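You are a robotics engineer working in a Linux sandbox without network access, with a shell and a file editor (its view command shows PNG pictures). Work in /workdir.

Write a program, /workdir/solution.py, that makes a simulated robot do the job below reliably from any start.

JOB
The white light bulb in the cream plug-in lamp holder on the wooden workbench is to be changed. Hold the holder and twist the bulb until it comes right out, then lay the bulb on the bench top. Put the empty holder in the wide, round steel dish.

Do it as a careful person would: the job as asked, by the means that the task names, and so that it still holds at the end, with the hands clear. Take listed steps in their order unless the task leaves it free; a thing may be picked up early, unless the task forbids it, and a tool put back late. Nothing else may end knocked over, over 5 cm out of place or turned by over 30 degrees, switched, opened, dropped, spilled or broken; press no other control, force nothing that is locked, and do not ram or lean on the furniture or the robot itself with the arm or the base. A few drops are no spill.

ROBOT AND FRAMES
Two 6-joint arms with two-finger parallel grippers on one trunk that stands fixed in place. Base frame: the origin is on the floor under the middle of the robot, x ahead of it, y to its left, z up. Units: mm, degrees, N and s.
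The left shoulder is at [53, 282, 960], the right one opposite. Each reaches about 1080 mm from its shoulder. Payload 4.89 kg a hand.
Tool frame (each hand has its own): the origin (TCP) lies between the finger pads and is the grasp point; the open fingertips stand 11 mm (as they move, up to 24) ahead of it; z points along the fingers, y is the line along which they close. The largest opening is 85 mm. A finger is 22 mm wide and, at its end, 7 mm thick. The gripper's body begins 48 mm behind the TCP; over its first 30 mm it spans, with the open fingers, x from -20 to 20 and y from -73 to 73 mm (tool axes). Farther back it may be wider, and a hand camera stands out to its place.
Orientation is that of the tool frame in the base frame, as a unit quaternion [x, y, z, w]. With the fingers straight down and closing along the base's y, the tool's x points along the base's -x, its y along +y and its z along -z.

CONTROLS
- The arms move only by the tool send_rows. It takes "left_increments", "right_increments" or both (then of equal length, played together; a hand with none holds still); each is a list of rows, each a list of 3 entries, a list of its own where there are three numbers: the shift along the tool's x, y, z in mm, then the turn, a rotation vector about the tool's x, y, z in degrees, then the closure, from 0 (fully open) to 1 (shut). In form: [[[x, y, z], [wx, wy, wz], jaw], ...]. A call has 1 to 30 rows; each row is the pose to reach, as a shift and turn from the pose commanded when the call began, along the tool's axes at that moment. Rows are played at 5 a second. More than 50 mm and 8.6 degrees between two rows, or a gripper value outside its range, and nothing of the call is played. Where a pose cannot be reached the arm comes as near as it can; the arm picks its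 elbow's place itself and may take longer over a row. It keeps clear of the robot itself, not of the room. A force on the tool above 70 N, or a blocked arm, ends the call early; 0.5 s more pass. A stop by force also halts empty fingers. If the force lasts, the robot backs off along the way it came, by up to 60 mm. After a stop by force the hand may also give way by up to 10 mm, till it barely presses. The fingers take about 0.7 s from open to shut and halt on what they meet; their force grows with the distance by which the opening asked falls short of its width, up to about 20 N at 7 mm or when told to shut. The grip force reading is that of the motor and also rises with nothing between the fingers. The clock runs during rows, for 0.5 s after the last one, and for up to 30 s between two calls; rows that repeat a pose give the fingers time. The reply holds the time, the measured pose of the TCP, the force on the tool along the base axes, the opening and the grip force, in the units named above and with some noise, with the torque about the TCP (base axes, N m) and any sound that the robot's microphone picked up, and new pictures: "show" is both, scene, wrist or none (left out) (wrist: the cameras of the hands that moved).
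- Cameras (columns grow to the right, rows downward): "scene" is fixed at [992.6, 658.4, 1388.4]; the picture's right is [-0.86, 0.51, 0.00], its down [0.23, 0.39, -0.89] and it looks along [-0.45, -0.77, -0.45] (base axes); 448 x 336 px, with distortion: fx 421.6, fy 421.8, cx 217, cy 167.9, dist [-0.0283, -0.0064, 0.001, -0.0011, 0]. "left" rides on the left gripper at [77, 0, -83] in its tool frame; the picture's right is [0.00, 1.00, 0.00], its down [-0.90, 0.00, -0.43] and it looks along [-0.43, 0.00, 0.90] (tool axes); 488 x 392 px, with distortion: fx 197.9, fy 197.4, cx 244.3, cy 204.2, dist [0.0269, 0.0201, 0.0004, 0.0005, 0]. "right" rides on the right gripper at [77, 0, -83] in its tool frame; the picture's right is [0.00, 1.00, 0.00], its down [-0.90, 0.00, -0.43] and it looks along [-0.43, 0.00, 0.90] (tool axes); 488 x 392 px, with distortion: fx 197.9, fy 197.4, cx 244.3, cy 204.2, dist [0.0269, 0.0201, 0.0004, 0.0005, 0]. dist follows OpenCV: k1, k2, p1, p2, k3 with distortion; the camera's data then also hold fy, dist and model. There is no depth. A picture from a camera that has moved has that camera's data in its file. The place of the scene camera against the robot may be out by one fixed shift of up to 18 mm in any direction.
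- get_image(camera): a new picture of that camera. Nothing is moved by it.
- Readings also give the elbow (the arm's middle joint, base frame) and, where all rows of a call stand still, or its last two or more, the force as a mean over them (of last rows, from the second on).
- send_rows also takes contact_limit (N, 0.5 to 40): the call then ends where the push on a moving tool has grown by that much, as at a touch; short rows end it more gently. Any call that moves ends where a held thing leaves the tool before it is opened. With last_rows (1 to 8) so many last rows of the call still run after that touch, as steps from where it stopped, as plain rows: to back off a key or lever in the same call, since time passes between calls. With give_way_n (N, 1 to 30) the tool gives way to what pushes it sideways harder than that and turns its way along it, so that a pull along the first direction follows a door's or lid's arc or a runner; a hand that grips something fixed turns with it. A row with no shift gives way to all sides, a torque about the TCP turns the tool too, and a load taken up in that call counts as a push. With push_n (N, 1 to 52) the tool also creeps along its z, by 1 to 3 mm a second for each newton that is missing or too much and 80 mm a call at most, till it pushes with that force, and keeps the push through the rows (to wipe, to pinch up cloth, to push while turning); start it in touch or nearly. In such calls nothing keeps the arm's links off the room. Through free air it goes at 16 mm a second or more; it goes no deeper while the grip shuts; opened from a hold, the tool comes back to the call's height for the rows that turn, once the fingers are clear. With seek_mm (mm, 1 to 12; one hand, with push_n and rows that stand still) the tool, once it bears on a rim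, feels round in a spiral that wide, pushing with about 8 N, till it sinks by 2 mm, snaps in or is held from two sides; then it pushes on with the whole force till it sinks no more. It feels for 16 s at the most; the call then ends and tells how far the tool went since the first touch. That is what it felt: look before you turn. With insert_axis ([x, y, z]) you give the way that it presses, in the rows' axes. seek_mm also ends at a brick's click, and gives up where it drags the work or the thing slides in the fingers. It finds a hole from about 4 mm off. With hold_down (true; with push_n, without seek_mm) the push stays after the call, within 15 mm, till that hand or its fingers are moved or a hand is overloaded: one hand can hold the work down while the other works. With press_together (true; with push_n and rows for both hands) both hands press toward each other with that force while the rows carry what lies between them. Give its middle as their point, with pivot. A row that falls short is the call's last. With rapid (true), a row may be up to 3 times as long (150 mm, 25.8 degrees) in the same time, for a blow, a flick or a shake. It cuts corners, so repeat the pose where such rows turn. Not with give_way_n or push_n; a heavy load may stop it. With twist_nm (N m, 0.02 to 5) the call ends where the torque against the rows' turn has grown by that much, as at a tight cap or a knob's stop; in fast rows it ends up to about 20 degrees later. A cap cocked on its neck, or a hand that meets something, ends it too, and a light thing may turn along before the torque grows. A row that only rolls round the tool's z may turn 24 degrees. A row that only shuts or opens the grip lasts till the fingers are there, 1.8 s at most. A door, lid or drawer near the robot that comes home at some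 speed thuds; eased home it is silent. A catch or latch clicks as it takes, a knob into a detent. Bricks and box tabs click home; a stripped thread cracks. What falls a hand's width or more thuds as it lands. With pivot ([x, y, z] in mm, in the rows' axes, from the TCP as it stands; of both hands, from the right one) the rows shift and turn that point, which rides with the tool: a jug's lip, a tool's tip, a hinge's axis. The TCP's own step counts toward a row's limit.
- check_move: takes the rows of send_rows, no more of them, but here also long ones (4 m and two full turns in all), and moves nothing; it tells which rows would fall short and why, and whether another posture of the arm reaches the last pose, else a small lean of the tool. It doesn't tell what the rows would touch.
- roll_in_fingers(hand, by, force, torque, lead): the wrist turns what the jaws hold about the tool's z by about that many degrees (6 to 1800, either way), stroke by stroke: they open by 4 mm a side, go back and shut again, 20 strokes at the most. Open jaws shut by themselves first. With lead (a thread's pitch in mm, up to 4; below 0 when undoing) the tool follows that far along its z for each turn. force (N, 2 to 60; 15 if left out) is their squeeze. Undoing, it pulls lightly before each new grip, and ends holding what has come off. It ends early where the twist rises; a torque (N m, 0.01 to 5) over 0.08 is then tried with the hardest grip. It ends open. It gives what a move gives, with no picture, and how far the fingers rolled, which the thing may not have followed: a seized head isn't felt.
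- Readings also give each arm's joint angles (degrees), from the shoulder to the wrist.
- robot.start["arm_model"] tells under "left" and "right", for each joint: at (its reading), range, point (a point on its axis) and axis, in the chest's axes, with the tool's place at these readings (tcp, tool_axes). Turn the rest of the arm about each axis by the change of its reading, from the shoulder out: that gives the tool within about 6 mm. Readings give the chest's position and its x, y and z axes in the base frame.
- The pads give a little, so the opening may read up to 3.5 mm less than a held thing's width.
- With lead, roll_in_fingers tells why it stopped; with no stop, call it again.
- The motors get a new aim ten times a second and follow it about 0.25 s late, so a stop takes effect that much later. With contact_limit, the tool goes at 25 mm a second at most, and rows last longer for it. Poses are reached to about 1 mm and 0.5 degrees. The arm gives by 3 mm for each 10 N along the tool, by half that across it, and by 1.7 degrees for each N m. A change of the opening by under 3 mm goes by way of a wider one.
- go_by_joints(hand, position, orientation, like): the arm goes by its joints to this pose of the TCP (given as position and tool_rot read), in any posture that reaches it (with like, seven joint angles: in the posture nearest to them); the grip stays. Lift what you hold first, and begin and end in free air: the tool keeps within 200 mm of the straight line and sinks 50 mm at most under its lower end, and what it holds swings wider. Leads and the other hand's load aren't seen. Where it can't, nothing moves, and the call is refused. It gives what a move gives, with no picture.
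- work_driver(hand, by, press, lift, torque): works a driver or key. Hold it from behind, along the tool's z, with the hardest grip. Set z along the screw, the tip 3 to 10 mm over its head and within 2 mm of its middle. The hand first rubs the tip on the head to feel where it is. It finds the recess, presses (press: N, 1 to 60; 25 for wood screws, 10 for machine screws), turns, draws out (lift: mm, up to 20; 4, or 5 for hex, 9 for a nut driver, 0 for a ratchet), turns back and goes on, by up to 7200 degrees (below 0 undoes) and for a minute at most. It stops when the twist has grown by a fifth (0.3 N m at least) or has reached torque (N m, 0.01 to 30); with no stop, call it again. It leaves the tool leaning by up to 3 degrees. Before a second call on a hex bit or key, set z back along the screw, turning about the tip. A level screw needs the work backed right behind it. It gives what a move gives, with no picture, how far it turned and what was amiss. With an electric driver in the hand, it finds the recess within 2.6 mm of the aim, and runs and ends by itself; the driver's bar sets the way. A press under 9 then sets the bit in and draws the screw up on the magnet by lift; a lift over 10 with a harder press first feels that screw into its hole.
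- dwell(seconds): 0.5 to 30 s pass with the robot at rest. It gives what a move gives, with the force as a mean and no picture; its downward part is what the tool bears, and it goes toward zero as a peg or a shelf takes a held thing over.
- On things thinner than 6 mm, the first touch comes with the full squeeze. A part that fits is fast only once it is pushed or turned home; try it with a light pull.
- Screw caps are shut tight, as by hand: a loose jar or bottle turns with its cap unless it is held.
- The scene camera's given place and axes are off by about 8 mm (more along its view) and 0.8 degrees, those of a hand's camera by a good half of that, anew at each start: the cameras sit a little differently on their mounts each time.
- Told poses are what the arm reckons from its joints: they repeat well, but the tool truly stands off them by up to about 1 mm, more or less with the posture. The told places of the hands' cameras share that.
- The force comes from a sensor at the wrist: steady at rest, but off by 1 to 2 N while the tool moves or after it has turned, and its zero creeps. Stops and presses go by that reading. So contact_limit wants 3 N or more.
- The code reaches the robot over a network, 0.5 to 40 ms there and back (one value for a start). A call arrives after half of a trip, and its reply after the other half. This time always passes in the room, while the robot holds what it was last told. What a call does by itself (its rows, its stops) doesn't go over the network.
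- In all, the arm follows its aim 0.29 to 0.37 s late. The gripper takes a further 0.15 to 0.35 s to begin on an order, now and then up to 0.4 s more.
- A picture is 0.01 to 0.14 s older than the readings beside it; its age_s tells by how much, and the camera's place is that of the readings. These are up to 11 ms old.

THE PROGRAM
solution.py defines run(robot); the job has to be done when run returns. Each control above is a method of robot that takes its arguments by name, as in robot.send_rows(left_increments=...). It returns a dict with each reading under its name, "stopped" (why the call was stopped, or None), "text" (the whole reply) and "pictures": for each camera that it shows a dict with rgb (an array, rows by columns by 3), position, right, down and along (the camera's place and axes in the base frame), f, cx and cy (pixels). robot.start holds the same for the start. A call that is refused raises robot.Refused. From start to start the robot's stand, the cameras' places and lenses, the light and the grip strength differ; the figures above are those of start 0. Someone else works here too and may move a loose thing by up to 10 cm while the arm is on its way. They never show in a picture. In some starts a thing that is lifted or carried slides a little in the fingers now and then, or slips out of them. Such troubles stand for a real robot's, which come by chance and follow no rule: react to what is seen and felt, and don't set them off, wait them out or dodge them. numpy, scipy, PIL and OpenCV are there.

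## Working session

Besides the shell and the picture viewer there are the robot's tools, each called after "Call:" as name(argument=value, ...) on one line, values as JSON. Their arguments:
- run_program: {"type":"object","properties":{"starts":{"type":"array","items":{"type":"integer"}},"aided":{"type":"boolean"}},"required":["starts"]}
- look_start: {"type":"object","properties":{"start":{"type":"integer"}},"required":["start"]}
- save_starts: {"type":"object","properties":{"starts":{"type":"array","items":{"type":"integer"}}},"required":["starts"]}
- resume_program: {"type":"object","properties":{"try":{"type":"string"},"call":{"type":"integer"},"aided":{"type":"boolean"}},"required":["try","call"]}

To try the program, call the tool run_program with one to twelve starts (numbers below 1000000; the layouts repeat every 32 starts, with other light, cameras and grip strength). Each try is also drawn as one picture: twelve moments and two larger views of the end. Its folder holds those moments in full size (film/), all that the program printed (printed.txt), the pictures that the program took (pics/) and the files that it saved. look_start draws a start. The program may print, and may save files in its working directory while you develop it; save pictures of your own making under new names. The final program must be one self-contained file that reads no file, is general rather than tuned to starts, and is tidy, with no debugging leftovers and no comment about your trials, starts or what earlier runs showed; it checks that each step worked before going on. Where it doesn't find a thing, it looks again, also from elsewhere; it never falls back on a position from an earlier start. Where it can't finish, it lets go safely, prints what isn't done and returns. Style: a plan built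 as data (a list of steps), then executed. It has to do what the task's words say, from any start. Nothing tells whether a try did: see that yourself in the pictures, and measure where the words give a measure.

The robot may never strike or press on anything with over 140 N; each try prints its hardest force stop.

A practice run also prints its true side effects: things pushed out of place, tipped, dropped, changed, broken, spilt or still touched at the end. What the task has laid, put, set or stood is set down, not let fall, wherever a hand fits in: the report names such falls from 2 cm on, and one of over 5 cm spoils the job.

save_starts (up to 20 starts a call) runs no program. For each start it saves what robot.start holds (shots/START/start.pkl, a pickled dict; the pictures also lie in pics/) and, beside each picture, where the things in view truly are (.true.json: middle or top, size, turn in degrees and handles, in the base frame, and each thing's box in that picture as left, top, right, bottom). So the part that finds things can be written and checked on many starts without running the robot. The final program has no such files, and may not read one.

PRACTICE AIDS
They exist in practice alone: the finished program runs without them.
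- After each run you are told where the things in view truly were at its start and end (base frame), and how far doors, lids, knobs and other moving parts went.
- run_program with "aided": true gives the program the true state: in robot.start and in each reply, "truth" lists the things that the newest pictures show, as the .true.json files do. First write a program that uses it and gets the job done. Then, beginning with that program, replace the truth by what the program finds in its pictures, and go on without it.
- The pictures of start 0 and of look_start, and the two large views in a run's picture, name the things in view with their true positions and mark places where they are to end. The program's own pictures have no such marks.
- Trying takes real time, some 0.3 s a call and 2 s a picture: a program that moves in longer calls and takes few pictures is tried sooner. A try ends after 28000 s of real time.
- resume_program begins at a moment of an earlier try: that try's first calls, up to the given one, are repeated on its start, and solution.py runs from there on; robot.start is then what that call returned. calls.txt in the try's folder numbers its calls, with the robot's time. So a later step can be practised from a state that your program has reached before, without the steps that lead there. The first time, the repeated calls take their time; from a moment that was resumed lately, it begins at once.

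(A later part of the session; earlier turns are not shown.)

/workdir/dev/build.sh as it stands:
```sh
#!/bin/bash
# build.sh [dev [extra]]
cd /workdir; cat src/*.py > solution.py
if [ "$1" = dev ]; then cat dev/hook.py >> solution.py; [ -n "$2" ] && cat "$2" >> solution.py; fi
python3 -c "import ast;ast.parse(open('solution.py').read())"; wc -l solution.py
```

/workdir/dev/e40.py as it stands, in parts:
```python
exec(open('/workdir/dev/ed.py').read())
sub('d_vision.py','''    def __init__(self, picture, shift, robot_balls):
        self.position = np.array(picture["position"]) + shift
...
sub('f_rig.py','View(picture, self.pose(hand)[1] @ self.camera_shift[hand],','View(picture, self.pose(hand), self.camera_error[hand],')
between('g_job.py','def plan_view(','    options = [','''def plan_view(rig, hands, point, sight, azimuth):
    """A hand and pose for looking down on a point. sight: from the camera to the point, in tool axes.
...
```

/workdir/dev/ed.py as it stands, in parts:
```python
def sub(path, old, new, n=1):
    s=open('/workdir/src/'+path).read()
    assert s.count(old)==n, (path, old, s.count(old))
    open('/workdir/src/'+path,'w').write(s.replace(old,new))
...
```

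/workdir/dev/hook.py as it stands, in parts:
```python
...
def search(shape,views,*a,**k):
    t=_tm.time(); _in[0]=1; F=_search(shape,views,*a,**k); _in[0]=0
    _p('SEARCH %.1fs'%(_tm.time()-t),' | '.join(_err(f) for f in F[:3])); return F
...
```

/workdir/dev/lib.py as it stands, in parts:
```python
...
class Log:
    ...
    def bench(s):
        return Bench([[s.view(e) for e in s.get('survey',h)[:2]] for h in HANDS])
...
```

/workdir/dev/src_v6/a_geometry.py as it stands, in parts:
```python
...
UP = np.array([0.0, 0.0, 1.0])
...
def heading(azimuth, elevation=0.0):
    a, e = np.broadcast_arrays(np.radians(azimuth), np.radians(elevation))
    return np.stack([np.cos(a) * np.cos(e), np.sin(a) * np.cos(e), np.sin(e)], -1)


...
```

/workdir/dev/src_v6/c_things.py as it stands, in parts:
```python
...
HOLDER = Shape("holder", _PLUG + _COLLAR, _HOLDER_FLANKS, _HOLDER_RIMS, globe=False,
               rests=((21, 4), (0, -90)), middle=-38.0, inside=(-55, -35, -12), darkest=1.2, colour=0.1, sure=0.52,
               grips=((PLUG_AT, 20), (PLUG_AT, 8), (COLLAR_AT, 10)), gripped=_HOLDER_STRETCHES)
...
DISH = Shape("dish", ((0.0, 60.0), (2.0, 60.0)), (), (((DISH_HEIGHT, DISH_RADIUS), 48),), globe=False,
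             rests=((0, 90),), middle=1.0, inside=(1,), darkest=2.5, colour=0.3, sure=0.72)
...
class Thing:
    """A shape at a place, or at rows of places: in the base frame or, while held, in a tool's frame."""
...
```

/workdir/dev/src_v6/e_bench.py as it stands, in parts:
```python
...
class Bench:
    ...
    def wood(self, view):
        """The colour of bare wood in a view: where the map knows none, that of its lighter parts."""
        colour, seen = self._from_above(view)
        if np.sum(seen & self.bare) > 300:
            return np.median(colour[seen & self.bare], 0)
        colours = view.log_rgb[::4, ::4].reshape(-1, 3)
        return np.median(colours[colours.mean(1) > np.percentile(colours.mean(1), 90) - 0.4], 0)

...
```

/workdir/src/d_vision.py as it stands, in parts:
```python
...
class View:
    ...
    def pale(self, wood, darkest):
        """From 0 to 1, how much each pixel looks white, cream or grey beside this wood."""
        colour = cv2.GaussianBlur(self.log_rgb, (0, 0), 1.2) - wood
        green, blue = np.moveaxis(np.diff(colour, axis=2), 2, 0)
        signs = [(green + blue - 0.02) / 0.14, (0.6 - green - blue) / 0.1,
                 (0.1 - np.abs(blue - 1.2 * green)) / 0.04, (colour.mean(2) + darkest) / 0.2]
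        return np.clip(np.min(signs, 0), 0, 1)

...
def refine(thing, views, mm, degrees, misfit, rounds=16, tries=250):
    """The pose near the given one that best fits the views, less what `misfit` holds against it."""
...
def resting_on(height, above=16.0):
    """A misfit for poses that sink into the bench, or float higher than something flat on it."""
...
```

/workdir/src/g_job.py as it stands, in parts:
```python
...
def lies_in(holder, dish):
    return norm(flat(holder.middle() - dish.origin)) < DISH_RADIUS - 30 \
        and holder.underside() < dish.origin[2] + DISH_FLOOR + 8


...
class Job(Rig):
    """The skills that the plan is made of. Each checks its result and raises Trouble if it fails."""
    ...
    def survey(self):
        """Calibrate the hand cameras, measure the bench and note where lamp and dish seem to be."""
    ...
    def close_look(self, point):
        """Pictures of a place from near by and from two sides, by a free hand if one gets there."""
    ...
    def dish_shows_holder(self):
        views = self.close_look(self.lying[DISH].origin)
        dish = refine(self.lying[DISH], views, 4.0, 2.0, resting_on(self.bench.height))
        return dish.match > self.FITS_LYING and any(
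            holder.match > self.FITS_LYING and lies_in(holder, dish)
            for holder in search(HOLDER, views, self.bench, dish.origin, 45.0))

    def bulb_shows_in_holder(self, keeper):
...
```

```bash
cd /workdir; grep -H "SEARCH.*s holder" runs/02*/full.txt runs/017*/full.txt runs/016*/full.txt | sed -e 's/runs\///; s/\/full.txt: */ /; s/  */ /g' | awk -F'|' '{print $1}' | awk '{ if ($0 !~ /at \[ ?[0-9.]+ -(19|20)[0-9]/) print }' | cut -c1-140
```

```text
024_start27 175.2 SEARCH 1.5s holder m=0.49 at [948.7 439.8 905.1] az -86 sl 11 err [-1.3 -0.2 7.1] 
024_start27 186.1 SEARCH 1.3s holder m=0.56 at [945.9 437.9 909.1] az -84 sl 5 err [-4.1 -2.1 11.1] 
024_start27 193.3 SEARCH 1.5s holder m=0.45 at [945.7 439.1 904.2] az -82 sl 6 err [-4.3 -0.9 6.2] 
024_start27 202.1 SEARCH 1.3s holder m=0.49 at [946.4 438.9 907.1] az -84 sl 4 err [-3.6 -1.1 9.1] 
024_start27 212.9 SEARCH 4.4s holder m=0.52 at [ 800.8 -451.3 919.4] az 3 sl 8 err [-149.2 -891.3 21.4] 
024_start27 221.4 SEARCH 2.7s holder m=0.45 at [ 806.1 -543.9 903. ] az 6 sl 4 err [-143.9 -983.9 5. ] 
024_start27 231.5 SEARCH 2.3s holder m=0.43 at [ 812.8 -452.4 907.8] az 4 sl 4 err [-137.2 -892.4 9.8] 
024_start27 242.6 SEARCH 2.4s holder m=0.46 at [ 758. -152.8 912. ] az 173 sl 2 err [-192. -592.8 14. ] 
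024_start27 251.7 SEARCH 2.5s holder m=0.50 at [866.7 -54.4 916.2] az 84 sl -8 err [ -83.3 -494.4 18.2] 
024_start27 261.1 SEARCH 1.3s holder m=0.61 at [875.6 55.4 915.8] az 3 sl 4 err [ -74.4 -384.6 17.8] 
024_start27 306.0 SEARCH 2.2s holder m=0.42 at [867.3 -11.4 906.5] az -87 sl 13 err [ -82.7 -451.4 8.5] 
024_start27 315.7 SEARCH 1.6s holder m=0.56 at [946.3 437.7 908.8] az -84 sl 5 err [-3.7 -2.3 10.8] 
024_start27 323.9 SEARCH 1.3s holder m=0.51 at [945.6 439.3 908.7] az -81 sl -5 err [-4.4 -0.7 10.7] 
024_start27 332.4 SEARCH 1.4s holder m=0.46 at [948.8 -57.8 905.5] az 101 sl -1 err [ -1.2 -497.8 7.5] 
024_start27 342.2 SEARCH 1.9s holder m=0.54 at [ 905.8 -343.6 908.7] az 95 sl 7 err [ -44.2 -783.6 10.7] 
024_start27 350.4 SEARCH 2.4s holder m=0.43 at [ 922.3 -342.6 928.6] az 179 sl -10 err [ -27.7 -782.6 30.6] 
024_start27 360.3 SEARCH 2.5s holder m=0.43 at [ 922.5 -341.4 925.2] az 179 sl -11 err [ -27.5 -781.4 27.2] 
024_start27 370.9 SEARCH 2.1s holder m=0.50 at [ 758. -151.4 914.1] az 174 sl 1 err [-192. -591.4 16.1] 
024_start27 380.2 SEARCH 2.3s holder m=0.50 at [866.7 -54. 916.1] az 84 sl -8 err [ -83.3 -494. 18.1] 
024_start27 389.5 SEARCH 2.1s holder m=0.46 at [884.3 50. 916.6] az -172 sl -15 err [ -65.7 -390. 18.6] 
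024_start27 399.6 SEARCH 2.6s holder m=0.50 at [ 794.9 -447.1 911.8] az 4 sl 9 err [-155.1 -887.1 13.8] 
024_start27 408.1 SEARCH 1.9s holder m=0.45 at [ 816. -465.2 907.9] az -175 sl -4 err [-134. -905.2 9.9] 
024_start27 417.5 SEARCH 2.0s holder m=0.39 at [ 814.9 -452.7 905.7] az 4 sl -1 err [-135.1 -892.7 7.7] 
024_start27 427.4 SEARCH 1.4s holder m=0.56 at [945.5 440.5 908. ] az -85 sl 6 err [-4.5 0.5 10. ] 
024_start27 434.9 SEARCH 1.5s holder m=0.49 at [947. 441.1 901.9] az -81 sl 2 err [-3. 1.1 3.9] 
024_start27 443.7 SEARCH 1.5s holder m=0.54 at [944.9 438.3 905. ] az -84 sl 7 err [-5.1 -1.7 7. ] 
024_start27 503.6 SEARCH 1.2s holder m=0.58 at [ 869.8 -188.1 913.3] az -49 sl 7 err [-0.2 0.9 1.3] 
024_start28 218.4 SEARCH 3.1s holder m=0.48 at [ 923.8 -319.2 919.2] az -179 sl -13 err [ 48.8 -545.2 21.2] 
024_start28 228.5 SEARCH 2.3s holder m=0.72 at [873.8 226.4 897.6] az 170 sl 5 err [-1.2 0.4 -0.4] 
024_start28 237.2 SEARCH 1.4s holder m=0.69 at [873.9 226.7 899. ] az 171 sl 5 err [-1.1 0.7 1. ] 
027_start129 388.3 SEARCH 1.9s holder m=0.56 at [926.2 227.5 899.1] az -52 sl 7 err [1.2 0.5 1.1] 
027_start129 461.0 SEARCH 2.0s holder m=0.69 at [908.4 245.4 900.2] az -30 sl 7 err [0.4 0.4 2.2] 
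028_start24 354.8 SEARCH 1.7s holder m=0.60 at [852.8 259.6 899.2] az -170 sl 5 err [-0.2 -0.4 1.2] 
028_start27 192.9 SEARCH 1.9s holder m=0.73 at [917.8 469.9 901.2] az -108 sl 7 err [-0.2 -1.1 3.2] 
028_start27 243.1 SEARCH 1.5s holder m=0.68 at [918.2 470.4 899.8] az -108 sl 7 err [ 0.2 -0.6 1.8] 
028_start27 288.7 SEARCH 1.6s holder m=0.68 at [918. 470.6 900.4] az -108 sl 6 err [ 0. -0.4 2.4] 
028_start28 236.8 SEARCH 2.8s holder m=0.49 at [ 922.9 -318.6 919.8] az -180 sl -13 err [ 115.9 -569.6 21.8] 
028_start28 247.3 SEARCH 2.5s holder m=0.74 at [806.9 251.6 898.5] az -173 sl 4 err [-0.1 0.6 0.5] 
028_start28 256.1 SEARCH 2.1s holder m=0.58 at [806.5 251.7 900.6] az -173 sl 6 err [-0.5 0.7 2.6] 
028_start29 53.7 SEARCH 2.1s holder m=0.48 at [ 760.2 -170.8 911.3] az 173 sl 1 err [-162.8 -303.8 10.3] 
028_start29 80.9 SEARCH 2.4s holder m=0.51 at [ 891.8 -314.3 920.6] az -96 sl 34 err [ -31.2 -447.3 19.6] 
028_start29 107.0 SEARCH 1.8s holder m=0.39 at [856.3 156.2 922.5] az -173 sl -10 err [-66.7 23.2 21.5] 
028_start29 131.3 SEARCH 2.0s holder m=0.49 at [1092.4 -462.5 907. ] az -92 sl -7 err [ 169.4 -595.5 6. ] 
028_start29 145.6 SEARCH 1.7s holder m=0.35 at [1285.6 341.9 902. ] az 97 sl 11 err [362.6 208.9 1. ] 
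028_start29 170.9 SEARCH 1.5s holder m=0.43 at [1111.3 -391. 917.2] az 180 sl 1 err [ 188.3 -524. 16.2] 
028_start29 188.1 SEARCH 1.2s holder m=0.37 at [887.6 449.5 914.4] az 170 sl 2 err [-35.4 316.5 13.4] 
028_start29 213.9 SEARCH 1.6s holder m=0.58 at [1058.2 528.5 942.1] az -69 sl -76 err [135.2 395.5 41.1] 
028_start29 229.2 SEARCH 1.3s holder m=0.48 at [960.8 -78.4 911. ] az 4 sl 7 err [ 37.8 -211.4 10. ] 
028_start29 254.5 SEARCH 2.4s holder m=0.42 at [1095.8 -462. 897.4] az -89 sl 4 err [ 172.8 -595. -3.6] 
028_start3 53.8 SEARCH 5.1s holder m=0.41 at [835.9 49. 913.1] az -174 sl -12 err [-37.1 -84. 12.1] 
028_start3 81.7 SEARCH 3.5s holder m=0.53 at [ 741.7 -364. 922.4] az 176 sl -13 err [-131.3 -497. 21.4] 
028_start3 109.3 SEARCH 1.8s holder m=0.35 at [803.8 141.5 909.8] az 11 sl -0 err [-69.2 8.5 8.8] 
028_start3 133.7 SEARCH 2.4s holder m=0.48 at [ 739.5 -323.3 915. ] az -15 sl 9 err [-133.5 -456.3 14. ] 
028_start3 149.2 SEARCH 1.1s holder m=0.35 at [1216.6 341.8 898.3] az 95 sl 9 err [343.6 208.8 -2.7] 
028_start3 175.8 SEARCH 1.4s holder m=0.33 at [1275. -277.8 915.5] az 105 sl -1 err [ 402. -410.8 14.5] 
028_start3 193.6 SEARCH 1.6s holder m=0.30 at [1018.5 522.7 922.5] az -98 sl -72 err [145.5 389.7 21.5] 
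028_start3 221.0 SEARCH 1.4s holder m=0.46 at [1019.5 529.8 941.5] az -114 sl -79 err [146.5 396.8 40.5] 
028_start3 235.1 SEARCH 1.1s holder m=0.41 at [973.4 -67.1 903. ] az 176 sl -2 err [ 100.4 -200.1 2. ] 
028_start3 260.3 SEARCH 2.1s holder m=0.45 at [1046. -460.6 900.7] az -87 sl 0 err [ 173. -593.6 -0.3] 
017_start10 188.2 SEARCH 1.6s holder m=0.73 at [961.9 207.1 901.6] az 161 sl 5 err [ 0.9 -1.9 3.6] 
017_start10 276.1 SEARCH 1.8s holder m=0.69 at [847.8 109.1 902.1] az 140 sl 4 err [0.8 0.1 4.1] 
017_start5 310.1 SEARCH 2.3s holder m=0.66 at [911.7 269.8 900.1] az -111 sl 5 err [-0.3 -1.2 2.1] 
017_start7 201.1 SEARCH 2.4s holder m=0.70 at [915.4 133.7 901.2] az 165 sl 6 err [-0.6 -0.3 3.2] 
017_start7 265.6 SEARCH 2.0s holder m=0.46 at [ 949.1 -341.7 911.9] az 91 sl 2 err [ 37.1 -484.7 13.9] 
017_start7 275.0 SEARCH 1.7s holder m=0.65 at [912.8 140.4 898.2] az 160 sl 4 err [ 0.8 -2.6 0.2] 
017_start7 283.5 SEARCH 1.5s holder m=0.71 at [910.8 141.8 900.8] az 160 sl 6 err [-1.2 -1.2 2.8] 
017_start7 315.1 SEARCH 3.4s holder m=0.69 at [911.1 141.7 901.2] az 161 sl 5 err [-0.9 -1.3 3.2] 
017_start7 325.1 SEARCH 1.8s holder m=0.65 at [912.7 140.4 897.7] az 161 sl 4 err [ 0.7 -2.6 -0.3] 
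017_start7 333.6 SEARCH 2.1s holder m=0.71 at [911. 141.8 901.2] az 161 sl 6 err [-1. -1.2 3.2] 
017_start7 342.5 SEARCH 2.0s holder m=0.42 at [921.3 -15.8 904. ] az -85 sl 5 err [ 9.3 -158.8 6. ] 
017_start7 353.8 SEARCH 1.5s holder m=0.51 at [ 948.3 -330.3 904.6] az -90 sl 12 err [ 36.3 -473.3 6.6] 
017_start7 361.8 SEARCH 1.5s holder m=0.44 at [ 836.3 -318.1 905.2] az -6 sl -10 err [ -75.7 -461.1 7.2] 
017_start7 370.6 SEARCH 1.4s holder m=0.51 at [ 868.7 -448.4 906. ] az -177 sl 9 err [ -43.3 -591.4 8. ] 
017_start7 379.9 SEARCH 2.0s holder m=0.68 at [913.2 141.2 897.8] az 161 sl 3 err [ 1.2 -1.8 -0.2] 
017_start7 388.8 SEARCH 1.9s holder m=0.71 at [910.8 141.8 901.2] az 161 sl 6 err [-1.2 -1.2 3.2] 
017_start7 396.9 SEARCH 1.7s holder m=0.83 at [912. 141. 899.9] az 161 sl 5 err [-0. -2. 1.9] 
017_start7 406.7 SEARCH 1.8s holder m=0.52 at [1000.3 -70.9 905.8] az -89 sl -1 err [ 88.3 -213.9 7.8] 
017_start7 412.3 SEARCH 1.2s holder m=0.47 at [945.4 -45.7 918.8] az -177 sl -8 err [ 33.4 -188.7 20.8] 
017_start7 418.1 SEARCH 1.6s holder m=0.45 at [919.7 136.5 899.8] az 162 sl 13 err [ 7.7 -6.5 1.8] 
017_start7 428.4 SEARCH 1.4s holder m=0.39 at [900.4 258.4 902.2] az -119 sl 16 err [-11.6 115.4 4.2] 
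017_start7 436.2 SEARCH 2.0s holder m=0.60 at [910.8 144.3 902. ] az 161 sl 6 err [-1.2 1.3 4. ] 
017_start7 446.4 SEARCH 2.4s holder m=0.41 at [ 951.2 -337.6 900.6] az -83 sl -3 err [ 39.2 -480.6 2.6] 
017_start7 455.2 SEARCH 2.2s holder m=0.49 at [ 869.1 -448. 906. ] az -177 sl 8 err [ -42.9 -591. 8. ] 
017_start7 464.9 SEARCH 2.1s holder m=0.50 at [ 821.4 -402.6 900.1] az -6 sl 11 err [ -90.6 -545.6 2.1] 
017_start7 495.7 SEARCH 2.9s holder m=0.69 at [910.8 141.9 901.4] az 161 sl 5 err [-1.2 -1.1 3.4] 
017_start7 524.7 SEARCH 2.3s holder m=0.70 at [911.1 141.7 901.1] az 161 sl 5 err [-0.9 -1.3 3.1] 
017_start7 534.3 SEARCH 1.9s holder m=0.64 at [912.4 140.5 897.8] az 160 sl 4 err [ 0.4 -2.5 -0.2] 
017_start7 543.3 SEARCH 1.9s holder m=0.70 at [911.4 141.7 900.6] az 161 sl 5 err [-0.6 -1.3 2.6] 
017_start7 578.7 SEARCH 2.0s holder m=0.77 at [913.4 141.2 896.6] az 160 sl 4 err [ 1.4 -1.8 -1.4] 
017_start7 588.0 SEARCH 2.1s holder m=0.65 at [912.4 140.4 897.9] az 160 sl 4 err [ 0.4 -2.6 -0.1] 
017_start7 597.4 SEARCH 2.9s holder m=0.68 at [911.2 141.7 901.2] az 161 sl 5 err [-0.8 -1.3 3.2] 
017_start7 607.2 SEARCH 2.0s holder m=0.42 at [921.8 -15.7 903. ] az -85 sl 6 err [ 9.8 -158.7 5. ] 
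017_start7 618.5 SEARCH 2.4s holder m=0.56 at [ 835.5 -619.7 899.9] az -85 sl 1 err [ -76.5 -762.7 1.9] 
017_start7 627.5 SEARCH 2.5s holder m=0.48 at [ 864.2 -480.4 905.3] az -176 sl -9 err [ -47.8 -623.4 7.3] 
017_start7 637.5 SEARCH 1.9s holder m=0.47 at [ 868.7 -446.7 907.6] az -177 sl 9 err [ -43.3 -589.7 9.6] 
017_start7 647.4 SEARCH 1.6s holder m=0.69 at [912.7 141.4 898.7] az 161 sl 4 err [ 0.7 -1.6 0.7] 
017_start7 656.0 SEARCH 2.5s holder m=0.69 at [911.2 141.8 901. ] az 161 sl 5 err [-0.8 -1.2 3. ] 
017_start7 664.8 SEARCH 2.7s holder m=0.84 at [912.1 140.8 899.7] az 161 sl 5 err [ 0.1 -2.2 1.7] 
017_start7 675.8 SEARCH 2.5s holder m=0.51 at [999.5 -71. 906.7] az -88 sl -1 err [ 87.5 -214. 8.7] 
017_start7 682.1 SEARCH 0.8s holder m=0.47 at [945. -45.1 918.3] az -176 sl -7 err [ 33. -188.1 20.3] 
017_start7 684.0 SEARCH 1.1s holder m=0.47 at [945.7 -45.7 919.9] az -176 sl -5 err [ 33.7 -188.7 21.9] 
017_start7 693.6 SEARCH 2.0s holder m=0.41 at [900.4 259.4 903.8] az -119 sl 16 err [-11.6 116.4 5.8] 
017_start7 702.1 SEARCH 2.6s holder m=0.61 at [910.6 144.2 902.2] az 161 sl 6 err [-1.4 1.2 4.2] 
017_start7 712.0 SEARCH 2.2s holder m=0.62 at [910.4 144.3 903. ] az 161 sl 6 err [-1.6 1.3 5. ] 
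017_start7 745.4 SEARCH 2.2s holder m=0.81 at [911.5 141. 900.5] az 161 sl 5 err [-0.5 -2. 2.5] 
017_start7 754.6 SEARCH 1.9s holder m=0.65 at [912.4 140.3 898.2] az 160 sl 4 err [ 0.4 -2.7 0.2] 
017_start7 763.7 SEARCH 2.0s holder m=0.70 at [910.9 141.9 901.3] az 161 sl 5 err [-1.1 -1.1 3.3] 
017_start7 771.4 SEARCH 1.8s holder m=0.46 at [927.1 44.9 905.5] az 3 sl 2 err [ 15.1 -98.1 7.5] 
017_start7 781.6 SEARCH 2.0s holder m=0.62 at [ 838.3 -617.6 901.3] az -86 sl -3 err [ -73.7 -760.6 3.3] 
017_start7 790.5 SEARCH 2.5s holder m=0.49 at [ 864.7 -480.3 905.5] az -176 sl -9 err [ -47.3 -623.3 7.5] 
017_start7 798.1 SEARCH 1.5s holder m=0.83 at [912.2 141. 899.2] az 161 sl 6 err [ 0.2 -2. 1.2] 
017_start7 807.4 SEARCH 1.8s holder m=0.69 at [913. 141.5 897.9] az 161 sl 4 err [ 1. -1.5 -0.1] 
017_start7 816.2 SEARCH 2.2s holder m=0.72 at [911.3 141.8 900.7] az 161 sl 5 err [-0.7 -1.2 2.7] 
017_start7 824.7 SEARCH 2.2s holder m=0.84 at [912.1 141.1 899.7] az 161 sl 5 err [ 0.1 -1.9 1.7] 
017_start7 836.3 SEARCH 2.3s holder m=0.50 at [999.4 -71.4 906.9] az -88 sl -1 err [ 87.4 -214.4 8.9] 
017_start7 842.4 SEARCH 1.3s holder m=0.45 at [945.3 -45.2 918.3] az -178 sl -8 err [ 33.3 -188.2 20.3] 
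017_start7 851.7 SEARCH 2.0s holder m=0.48 at [ 870.2 -483.7 903.6] az 98 sl -2 err [ -41.8 -626.7 5.6] 
017_start7 862.2 SEARCH 1.3s holder m=0.39 at [900.6 258.4 903.1] az -120 sl 17 err [-11.4 115.4 5.1] 
017_start7 869.9 SEARCH 2.0s holder m=0.64 at [910.6 144. 901.7] az 161 sl 6 err [-1.4 1. 3.7] 
017_start7 879.3 SEARCH 2.2s holder m=0.65 at [909.6 143.1 902.4] az 161 sl 6 err [-2.4 0.1 4.4] 
017_start7 888.1 SEARCH 2.6s holder m=0.44 at [ 821. -689.1 931.9] az 16 sl -75 err [ -91. -832.1 33.9] 
017_start7 897.9 SEARCH 1.6s holder m=0.37 at [ 866.3 -542.9 905.7] az -175 sl -11 err [ -45.7 -685.9 7.7] 
017_start7 906.9 SEARCH 2.3s holder m=0.46 at [ 829.2 -400.9 910.5] az -6 sl -7 err [ -82.8 -543.9 12.5] 
017_start7 934.9 SEARCH 2.4s holder m=0.78 at [911.5 141. 900.2] az 161 sl 5 err [-0.5 -2. 2.2] 
017_start7 965.0 SEARCH 2.5s holder m=0.71 at [911. 141.7 901. ] az 161 sl 5 err [-1. -1.3 3. ] 
017_start7 974.9 SEARCH 2.2s holder m=0.63 at [912.4 140.4 898.3] az 161 sl 4 err [ 0.4 -2.6 0.3] 
017_start7 984.1 SEARCH 2.8s holder m=0.70 at [911.1 141.6 901. ] az 161 sl 5 err [-0.9 -1.4 3. ] 
017_start7 993.8 SEARCH 2.1s holder m=0.77 at [912.9 140.9 897.4] az 160 sl 4 err [ 0.9 -2.1 -0.6] 
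017_start7 1005.6 SEARCH 2.4s holder m=0.54 at [ 945. -328.3 910.1] az -90 sl 10 err [ 33. -471.3 12.1] 
017_start7 1014.6 SEARCH 1.6s holder m=0.41 at [ 867.9 -446.3 906.9] az -177 sl 8 err [ -44.1 -589.3 8.9] 
017_start7 1022.2 SEARCH 2.4s holder m=0.50 at [ 870.2 -450.6 908.4] az -177 sl 10 err [ -41.8 -593.6 10.4] 
017_start7 1032.6 SEARCH 1.5s holder m=0.70 at [912.7 141.2 898.2] az 161 sl 4 err [ 0.7 -1.8 0.2] 
017_start7 1041.2 SEARCH 2.1s holder m=0.70 at [911. 141.8 900.9] az 161 sl 5 err [-1. -1.2 2.9] 
017_start7 1049.5 SEARCH 2.3s holder m=0.85 at [911.9 141.1 899.5] az 161 sl 5 err [-0.1 -1.9 1.5] 
017_start7 1060.1 SEARCH 2.7s holder m=0.51 at [1001.1 -70.7 904.3] az -88 sl -1 err [ 89.1 -213.7 6.3] 
017_start7 1066.6 SEARCH 1.0s holder m=0.47 at [945.4 -45.2 918.2] az -177 sl -7 err [ 33.4 -188.2 20.2] 
017_start7 1072.2 SEARCH 1.4s holder m=0.43 at [920. -8. 906.5] az -82 sl 0 err [ 8. -151. 8.5] 
017_start7 1082.4 SEARCH 2.2s holder m=0.42 at [892.8 143.3 913.8] az 22 sl 10 err [-19.2 0.3 15.8] 
017_start7 1091.0 SEARCH 2.2s holder m=0.67 at [910.9 141.9 901.6] az 161 sl 6 err [-1.1 -1.1 3.6] 
017_start7 1099.9 SEARCH 2.1s holder m=0.61 at [910.8 144.1 901.8] az 161 sl 6 err [-1.2 1.1 3.8] 
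017_start7 1110.1 SEARCH 1.9s holder m=0.47 at [1013.8 -344.1 901.8] az -101 sl 5 err [ 101.8 -487.1 3.8] 
017_start7 1117.8 SEARCH 2.1s holder m=0.42 at [ 972.7 -342.8 924. ] az 178 sl -10 err [ 60.7 -485.8 26. ] 
017_start7 1126.7 SEARCH 2.1s holder m=0.50 at [ 835.8 -334.9 910.4] az -4 sl -10 err [ -76.2 -477.9 12.4] 
016_start2 216.7 SEARCH 1.8s holder m=0.49 at [1026. 453.6 897.7] az -81 sl 8 err [-1. -1.4 -0.3] 
016_start2 223.3 SEARCH 0.7s holder m=0.38 at [1020.2 450.6 899.6] az -81 sl 7 err [-6.8 -4.4 1.6] 
016_start2 230.6 SEARCH 1.6s holder m=0.56 at [1024.4 452.3 900.8] az -80 sl 6 err [-2.6 -2.7 2.8] 
016_start4 213.6 SEARCH 1.8s holder m=0.59 at [893.1 212.4 902.6] az -161 sl 6 err [-0.9 0.4 4.6] 
016_start7 205.1 SEARCH 1.7s holder m=0.68 at [938.1 124.9 902. ] az 161 sl 6 err [-0.9 -1.1 4. ] 
016_start7 229.4 SEARCH 2.2s holder m=0.74 at [938.7 124.8 901.8] az 161 sl 6 err [-0.3 -1.2 3.8] 
016_start7 238.4 SEARCH 1.8s holder m=0.61 at [940.4 122.9 898.7] az 160 sl 4 err [ 1.4 -3.1 0.7] 
016_start7 246.8 SEARCH 2.0s holder m=0.74 at [938.8 124.9 901.6] az 161 sl 5 err [-0.2 -1.1 3.6] 
016_start7 255.0 SEARCH 3.0s holder m=0.86 at [940.5 123.9 897.7] az 161 sl 6 err [ 1.5 -2.1 -0.3] 
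016_start7 266.3 SEARCH 1.7s holder m=0.58 at [ 834.4 -609.1 911.5] az -86 sl -3 err [-104.6 -735.1 13.5] 
016_start7 274.9 SEARCH 2.1s holder m=0.47 at [ 864.1 -479.2 905.6] az -176 sl -9 err [ -74.9 -605.2 7.6] 
016_start7 284.1 SEARCH 2.5s holder m=0.53 at [ 823.1 -404.4 905.6] az -6 sl 12 err [-115.9 -530.4 7.6] 
016_start7 316.8 SEARCH 3.0s holder m=0.47 at [ 875.1 -483.3 902.6] az 97 sl -4 err [ -63.9 -609.3 4.6] 
016_start7 327.2 SEARCH 2.0s holder m=0.62 at [940.1 123.5 898.8] az 161 sl 4 err [ 1.1 -2.5 0.8] 
016_start7 335.2 SEARCH 1.7s holder m=0.74 at [939. 124.8 901.2] az 161 sl 5 err [-0. -1.2 3.2] 
016_start7 343.1 SEARCH 2.3s holder m=0.89 at [940.3 123.9 898.4] az 161 sl 6 err [ 1.3 -2.1 0.4] 
016_start7 353.7 SEARCH 2.2s holder m=0.52 at [ 945.2 -328.4 908.4] az -89 sl 9 err [ 6.2 -454.4 10.4] 
016_start7 362.5 SEARCH 1.9s holder m=0.49 at [ 867.9 -447.7 904.7] az -177 sl 8 err [ -71.1 -573.7 6.7] 
016_start7 371.6 SEARCH 2.1s holder m=0.52 at [ 869.1 -448.1 905.4] az -177 sl 9 err [ -69.9 -574.1 7.4] 
016_start7 405.4 SEARCH 2.7s holder m=0.38 at [ 850.6 -327.4 910.3] az 174 sl 7 err [ -88.4 -453.4 12.3] 
016_start7 415.5 SEARCH 2.1s holder m=0.62 at [940.4 123.1 898.7] az 161 sl 4 err [ 1.4 -2.9 0.7] 
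016_start7 424.0 SEARCH 2.3s holder m=0.74 at [938.6 124.6 901.7] az 161 sl 6 err [-0.4 -1.4 3.7] 
016_start7 431.5 SEARCH 2.1s holder m=0.87 at [940.5 125.3 899.2] az 162 sl 5 err [ 1.5 -0.7 1.2] 
016_start7 469.4 SEARCH 2.1s holder m=0.77 at [939.2 124.2 900.3] az 161 sl 5 err [ 0.2 -1.8 2.3] 
016_start7 478.7 SEARCH 2.1s holder m=0.63 at [940.5 123.1 898.7] az 160 sl 4 err [ 1.5 -2.9 0.7] 
016_start7 487.3 SEARCH 2.2s holder m=0.74 at [938.9 124.9 901.2] az 161 sl 5 err [-0.1 -1.1 3.2] 
016_start7 495.8 SEARCH 1.8s holder m=0.89 at [940.4 124.2 898.3] az 162 sl 5 err [ 1.4 -1.8 0.3] 
016_start7 506.8 SEARCH 2.0s holder m=0.65 at [ 833.5 -607.1 913.8] az -86 sl -3 err [-105.5 -733.1 15.8] 
016_start7 515.4 SEARCH 2.2s holder m=0.53 at [ 864.3 -478.6 904.9] az -175 sl -8 err [ -74.7 -604.6 6.9] 
016_start7 550.1 SEARCH 2.7s holder m=0.46 at [ 834. -334.7 910.4] az -7 sl -6 err [-105. -460.7 12.4] 
016_start7 560.2 SEARCH 2.2s holder m=0.63 at [940.2 123.1 899.1] az 160 sl 4 err [ 1.2 -2.9 1.1] 
016_start7 568.9 SEARCH 2.3s holder m=0.75 at [938.8 125. 901.5] az 161 sl 5 err [-0.2 -1. 3.5] 
016_start7 577.4 SEARCH 2.1s holder m=0.91 at [940.1 124.1 898.3] az 161 sl 6 err [ 1.1 -1.9 0.3] 
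016_start7 588.5 SEARCH 2.3s holder m=0.49 at [ 944.8 -328.1 909.8] az -90 sl 9 err [ 5.8 -454.1 11.8] 
016_start7 597.4 SEARCH 2.3s holder m=0.50 at [ 868.2 -447.5 905.1] az -177 sl 8 err [ -70.8 -573.5 7.1] 
016_start7 606.0 SEARCH 2.2s holder m=0.42 at [ 974.6 -342.8 918.3] az 179 sl -11 err [ 35.6 -468.8 20.3] 
016_start7 616.3 SEARCH 2.0s holder m=0.66 at [940.5 124.3 898.6] az 161 sl 4 err [ 1.5 -1.7 0.6] 
016_start7 624.8 SEARCH 1.7s holder m=0.75 at [938.8 124.8 901.5] az 161 sl 6 err [-0.2 -1.2 3.5] 
016_start7 632.1 SEARCH 1.9s holder m=0.83 at [939.4 123.7 900.4] az 161 sl 5 err [ 0.4 -2.3 2.4] 
016_start7 642.8 SEARCH 2.1s holder m=0.51 at [997.3 -71.6 907.9] az -88 sl -1 err [ 58.3 -197.6 9.9] 
016_start7 648.9 SEARCH 1.0s holder m=0.46 at [944.8 -45. 917.9] az -177 sl -7 err [ 5.8 -171. 19.9] 
016_start7 651.1 SEARCH 0.8s holder m=0.46 at [944.9 -45.5 919.7] az -176 sl -6 err [ 5.9 -171.5 21.7] 
016_start7 660.3 SEARCH 1.7s holder m=0.43 at [892.5 250.8 909.5] az -115 sl -15 err [-46.5 124.8 11.5] 
016_start7 668.4 SEARCH 2.2s holder m=0.66 at [937.5 127.7 903.2] az 161 sl 6 err [-1.5 1.7 5.2] 
016_start7 677.9 SEARCH 1.9s holder m=0.66 at [938. 127. 902.5] az 161 sl 6 err [-1. 1. 4.5] 
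016_start7 688.0 SEARCH 2.5s holder m=0.46 at [1011.8 -344.4 903.1] az -104 sl 8 err [ 72.8 -470.4 5.1] 
016_start7 696.3 SEARCH 2.2s holder m=0.43 at [ 973.1 -342.3 924.4] az 179 sl -12 err [ 34.1 -468.3 26.4] 
016_start7 705.5 SEARCH 2.7s holder m=0.49 at [ 835.5 -334.6 909.9] az -4 sl -10 err [-103.5 -460.6 11.9] 
016_start7 734.6 SEARCH 2.8s holder m=0.47 at [ 833.9 -335.1 910.7] az -6 sl -6 err [-105.1 -461.1 12.7] 
016_start7 744.8 SEARCH 2.1s holder m=0.61 at [940.3 123.1 898.5] az 160 sl 4 err [ 1.3 -2.9 0.5] 
016_start7 753.4 SEARCH 2.3s holder m=0.75 at [938.8 124.8 901.5] az 161 sl 6 err [-0.2 -1.2 3.5] 
016_start7 780.6 SEARCH 1.6s holder m=0.74 at [938.7 124.9 901.8] az 161 sl 5 err [-0.3 -1.1 3.8] 
016_start7 789.4 SEARCH 1.6s holder m=0.63 at [940.5 122.8 898.7] az 160 sl 4 err [ 1.5 -3.2 0.7] 
016_start7 797.4 SEARCH 2.3s holder m=0.74 at [938.6 124.9 901.8] az 161 sl 6 err [-0.4 -1.1 3.8] 
016_start7 806.0 SEARCH 2.1s holder m=0.89 at [940.2 123.8 898.3] az 161 sl 6 err [ 1.2 -2.2 0.3] 
016_start7 817.5 SEARCH 1.9s holder m=0.52 at [ 836.7 -385.8 911.5] az 173 sl -14 err [-102.3 -511.8 13.5] 
016_start7 825.4 SEARCH 1.8s holder m=0.46 at [ 875.4 -481.7 903.9] az 96 sl -7 err [ -63.6 -607.7 5.9] 
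016_start7 834.7 SEARCH 2.3s holder m=0.46 at [ 836. -318.3 905.7] az -6 sl -10 err [-103. -444.3 7.7] 
016_start7 845.1 SEARCH 1.7s holder m=0.66 at [940.9 124. 898.2] az 161 sl 4 err [ 1.9 -2. 0.2] 
016_start7 853.4 SEARCH 2.7s holder m=0.75 at [938.7 124.8 901.5] az 161 sl 6 err [-0.3 -1.2 3.5] 
016_start7 861.7 SEARCH 2.3s holder m=0.82 at [939.4 124.1 899.9] az 161 sl 5 err [ 0.4 -1.9 1.9] 
016_start7 872.1 SEARCH 2.0s holder m=0.51 at [998.3 -71. 907. ] az -88 sl -1 err [ 59.3 -197. 9. ] 
016_start7 877.9 SEARCH 1.1s holder m=0.47 at [944.7 -45.7 918.7] az -177 sl -7 err [ 5.7 -171.7 20.7] 
016_start7 880.2 SEARCH 1.0s holder m=0.46 at [945.2 -45.4 919.1] az -176 sl -6 err [ 6.2 -171.4 21.1] 
016_start7 889.8 SEARCH 1.7s holder m=0.40 at [893.6 249.6 907.4] az -94 sl -2 err [-45.4 123.6 9.4] 
016_start7 898.0 SEARCH 2.2s holder m=0.65 at [937.6 127.5 903.1] az 161 sl 6 err [-1.4 1.5 5.1] 
016_start7 907.5 SEARCH 2.1s holder m=0.66 at [938.6 123.5 899.1] az 161 sl 6 err [-0.4 -2.5 1.1] 
016_start7 917.7 SEARCH 1.7s holder m=0.46 at [ 877.4 -485.4 897.7] az 100 sl 5 err [ -61.6 -611.4 -0.3] 
016_start7 925.7 SEARCH 1.8s holder m=0.50 at [ 835.3 -334.8 910.5] az -4 sl -9 err [-103.7 -460.8 12.5] 
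016_start7 934.6 SEARCH 2.2s holder m=0.41 at [ 975.5 -337.4 910.2] az 178 sl -8 err [ 36.5 -463.4 12.2] 
016_start7 966.1 SEARCH 1.9s holder m=0.74 at [938.8 124.9 902. ] az 161 sl 5 err [-0.2 -1.1 4. ] 
```

```bash
cd /workdir; python3 - <<'E'
exec(open('dev/ed.py').read())
sub('d_vision.py','''        """From 0 to 1, how much each pixel looks white, cream or grey beside this wood."""
        colour = cv2.GaussianBlur(self.log_rgb, (0, 0), 1.2) - wood
        green, blue = np.moveaxis(np.diff(colour, axis=2), 2, 0)
        signs = [(green + blue - 0.02) / 0.14, (0.6 - green - blue) / 0.1,
                 (0.1 - np.abs(blue - 1.2 * green)) / 0.04, (colour.mean(2) + darkest) / 0.2]
''','''        """From 0 to 1, how much each pixel looks white, cream or grey beside this wood."""
        colour = cv2.GaussianBlur(self.log_rgb, (0, 0), 1.2) - wood
        light, (green, blue) = colour.mean(2), np.moveaxis(np.diff(colour, axis=2), 2, 0)
        signs = [(green + blue + 0.5 * np.maximum(light - 0.1, 0) - 0.02) / 0.14, (0.6 - green - blue) / 0.1,
                 (0.1 - np.abs(blue - 1.2 * green)) / 0.04, (light + darkest) / 0.2]
''')
sub('g_job.py','''        views = self.close_look(self.lying[DISH].origin)
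        dish = refine(self.lying[DISH], views, 4.0, 2.0, resting_on(self.bench.height))
        return dish.match > self.FITS_LYING and any(
            holder.match > self.FITS_LYING and lies_in(holder, dish)
            for holder in search(HOLDER, views, self.bench, dish.origin, 45.0))
''','''        """Whether the holder is seen in the dish: as it was let go, or anywhere else in there."""
        views, resting = self.close_look(self.lying[DISH].origin), resting_on(self.bench.height)
        dish = refine(self.lying[DISH], views, 4.0, 2.0, resting)
        holders = [refine(self.lying[HOLDER], views, 4.0, 6.0, resting),
                   *search(HOLDER, views, self.bench, dish.origin, 45.0)]
        return dish.match > self.FITS_LYING and any(holder.match > self.FITS_LYING and lies_in(holder, dish)
                                                    for holder in holders)
''')
E
grep -l "find/close_look" runs/0*/full.txt | while read f; do grep -H -B0 "SEARCH.*s dish m=[01]" $f | awk 'NR>1' | head -1 | cut -c1-90; done | head -12
```

```text
--
--
--
--
--
--
--
--
--
--
--
```

```bash
cd /workdir; cat > dev/x_empty.py <<'E'
# close looks at the empty dish, judged as if the holder had been let go in it
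def _body(robot):
    job=Job(robot); _J[0]=job; job.survey(); d=job.lying[DISH]
    views=job.close_look(d.origin); resting=resting_on(job.bench.height); M=[]
    for az in range(0,360,30):
        a=heading(az,4); h=Thing(HOLDER,d.origin+UP*32+a*38,a); f=refine(h,views,4.,6.,resting)
        if lies_in(f,d): M.append(f.match)
    print('empty dish: refine %.2f search %.2f'%(max(M,default=0),max([h.match for h in search(HOLDER,views,job.bench,d.origin,45.) if lies_in(h,d)],default=0)))
_run=_body
E
dev/build.sh dev dev/x_empty.py
```

```text
1651 solution.py
```

Call:
run_program(starts=[1009,160,1003], aided=true)

```text
start 1009: the program ran to its end; ended at 41 s after 16 calls; force stops 0; side effects: none; picture: runs/033_start1009/film.png
truly, at the start (base frame, mm): plug-in lamp holder middle [973.0, 133.0, 901.0], turned 56.0 degrees; steel parts dish middle [930.0, -200.0, 901.0], turned 0.0 degrees; pencil middle [823.0, 30.0, 884.0], turned -82.0 degrees
truly, at the end (base frame, mm): plug-in lamp holder middle [973.0, 133.0, 901.0], turned 56.0 degrees; steel parts dish middle [930.0, -200.0, 901.0], turned 0.0 degrees; order card middle [843.0, -350.0, 880.0], turned -96.0 degrees; ink pad middle [998.0, -380.0, 888.0], turned 0.0 degrees; small glazed picture middle [1008.0, -10.0, 887.0], turned -86.0 degrees; sponge middle [1158.0, -190.0, 896.0]; light bulb middle [974.0, 60.0, 918.0], turned 56.0 degrees; sanding block middle [898.0, 510.0, 895.0], turned -20.0 degrees; pencil middle [823.0, 30.0, 884.0], turned -82.0 degrees; rubber stamp middle [998.0, -510.0, 919.0], turned -85.0 degrees; order card middle [868.0, -510.0, 880.0], turned -86.0 degrees; bare pine moulding middle [1013.0, 350.0, 888.0], turned 90.0 degrees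; glass cleaner middle [1308.0, -250.0, 1015.0], turned -70.0 degrees; vice jaw middle [783.0, 770.0, 950.0], slid to -0.0 (shut 0.0, open 80.0); parcel scale middle [1238.0, -470.0, 889.0], turned -90.0 degrees; pen pot middle [1318.0, -90.0, 929.0], turned -90.0 degrees
truly, parts that move: vice jaw slides from 0 (shut) to 80 (open) mm: -0 at the start, -0 to -0 on the way, -0 at the end; parcel scale tare button slides from 0 (shut) to 2 (open) mm: -0 at the start, -0 to -0 on the way, -0 at the end
empty dish: refine 0.15 search 0.23

start 160: the program ran to its end; ended at 43 s after 16 calls; force stops 0; side effects: none; picture: runs/033_start160/film.png
truly, at the start (base frame, mm): plug-in lamp holder middle [873.0, 133.0, 901.0], turned 56.0 degrees; steel parts dish middle [830.0, -200.0, 901.0], turned 0.0 degrees; pencil middle [723.0, 30.0, 884.0], turned -82.0 degrees; order card middle [743.0, -350.0, 880.0], turned -96.0 degrees
truly, at the end (base frame, mm): plug-in lamp holder middle [873.0, 133.0, 901.0], turned 56.0 degrees; steel parts dish middle [830.0, -200.0, 901.0], turned 0.0 degrees; small glazed picture middle [908.0, -10.0, 887.0], turned -86.0 degrees; sponge middle [1058.0, -190.0, 896.0]; order card middle [743.0, -350.0, 880.0], turned -96.0 degrees; light bulb middle [874.0, 60.0, 918.0], turned 56.0 degrees; ink pad middle [898.0, -380.0, 888.0], turned 0.0 degrees; sanding block middle [798.0, 510.0, 895.0], turned -20.0 degrees; bare pine moulding middle [913.0, 350.0, 888.0], turned 90.0 degrees; pencil middle [723.0, 30.0, 884.0], turned -82.0 degrees; glass cleaner middle [1208.0, -250.0, 1015.0], turned -70.0 degrees; foam wax pad middle [1018.0, 520.0, 889.0]; pen pot middle [1218.0, -90.0, 929.0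], turned -90.0 degrees; parcel scale middle [1138.0, -470.0, 889.0], turned -90.0 degrees; vice jaw middle [683.0, 770.0, 950.0], slid to -0.0 (shut 0.0, open 80.0)
truly, parts that move: left finishing bench drawer slides from 0 (shut) to 385 (open) mm: 0 at the start, 0 to 0 on the way, 0 at the end; vice jaw slides from 0 (shut) to 80 (open) mm: -0 at the start, -0 to -0 on the way, -0 at the end; right finishing bench drawer slides from 0 (shut) to 385 (open) mm: 0 at the start, 0 to 0 on the way, 0 at the end; parcel scale tare button slides from 0 (shut) to 2 (open) mm: -0 at the start, -0 to -0 on the way, -0 at the end
empty dish: refine 0.18 search 0.26

start 1003: the program ran to its end; ended at 42 s after 16 calls; force stops 0; side effects: none; picture: runs/033_start1003/film.png
truly, at the start (base frame, mm): plug-in lamp holder middle [923.0, 133.0, 901.0], turned 56.0 degrees; steel parts dish middle [880.0, -200.0, 901.0], turned 0.0 degrees; order card middle [793.0, -350.0, 880.0], turned -96.0 degrees
truly, at the end (base frame, mm): plug-in lamp holder middle [923.0, 133.0, 901.0], turned 56.0 degrees; steel parts dish middle [880.0, -200.0, 901.0], turned 0.0 degrees; order card middle [793.0, -350.0, 880.0], turned -96.0 degrees; small glazed picture middle [958.0, -10.0, 887.0], turned -86.0 degrees; ink pad middle [948.0, -380.0, 888.0], turned 0.0 degrees; sponge middle [1108.0, -190.0, 896.0]; light bulb middle [924.0, 60.0, 918.0], turned 56.0 degrees; sanding block middle [848.0, 510.0, 895.0], turned -20.0 degrees; pencil middle [773.0, 30.0, 884.0], turned -82.0 degrees; bare pine moulding middle [963.0, 350.0, 888.0], turned 90.0 degrees; glass cleaner middle [1258.0, -250.0, 1015.0], turned -70.0 degrees; foam wax pad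 middle [1068.0, 520.0, 889.0]; pen pot middle [1268.0, -90.0, 929.0], turned -90.0 degrees; vice jaw middle [733.0, 770.0, 950.0], slid to -0.0 (shut 0.0, open 80.0); parcel scale middle [1188.0, -470.0, 889.0], turned -90.0 degrees
truly, parts that move: vice jaw slides from 0 (shut) to 80 (open) mm: -0 at the start, -0 to -0 on the way, -0 at the end; parcel scale tare button slides from 0 (shut) to 2 (open) mm: -0 at the start, -0 to -0 on the way, -0 at the end; glass cleaner trigger turns from 0 (shut) to 20 (open) degrees: -0 at the start, -0 to -0 on the way, -0 at the end
empty dish: refine 0.16 search 0.27
```

```bash
cd /workdir; dev/build.sh; cp solution.py dev/solution_clean_v4.py; awk 'length>120' solution.py | wc -l; tail -3 solution.py
```

```text
1587 solution.py
0
    if job.bench:
        insist("let go safely", Job.withdraw, job)
    print("Not done: " + "; ".join(step.goal for step in PLAN if not step.done(job)) + ".")
```

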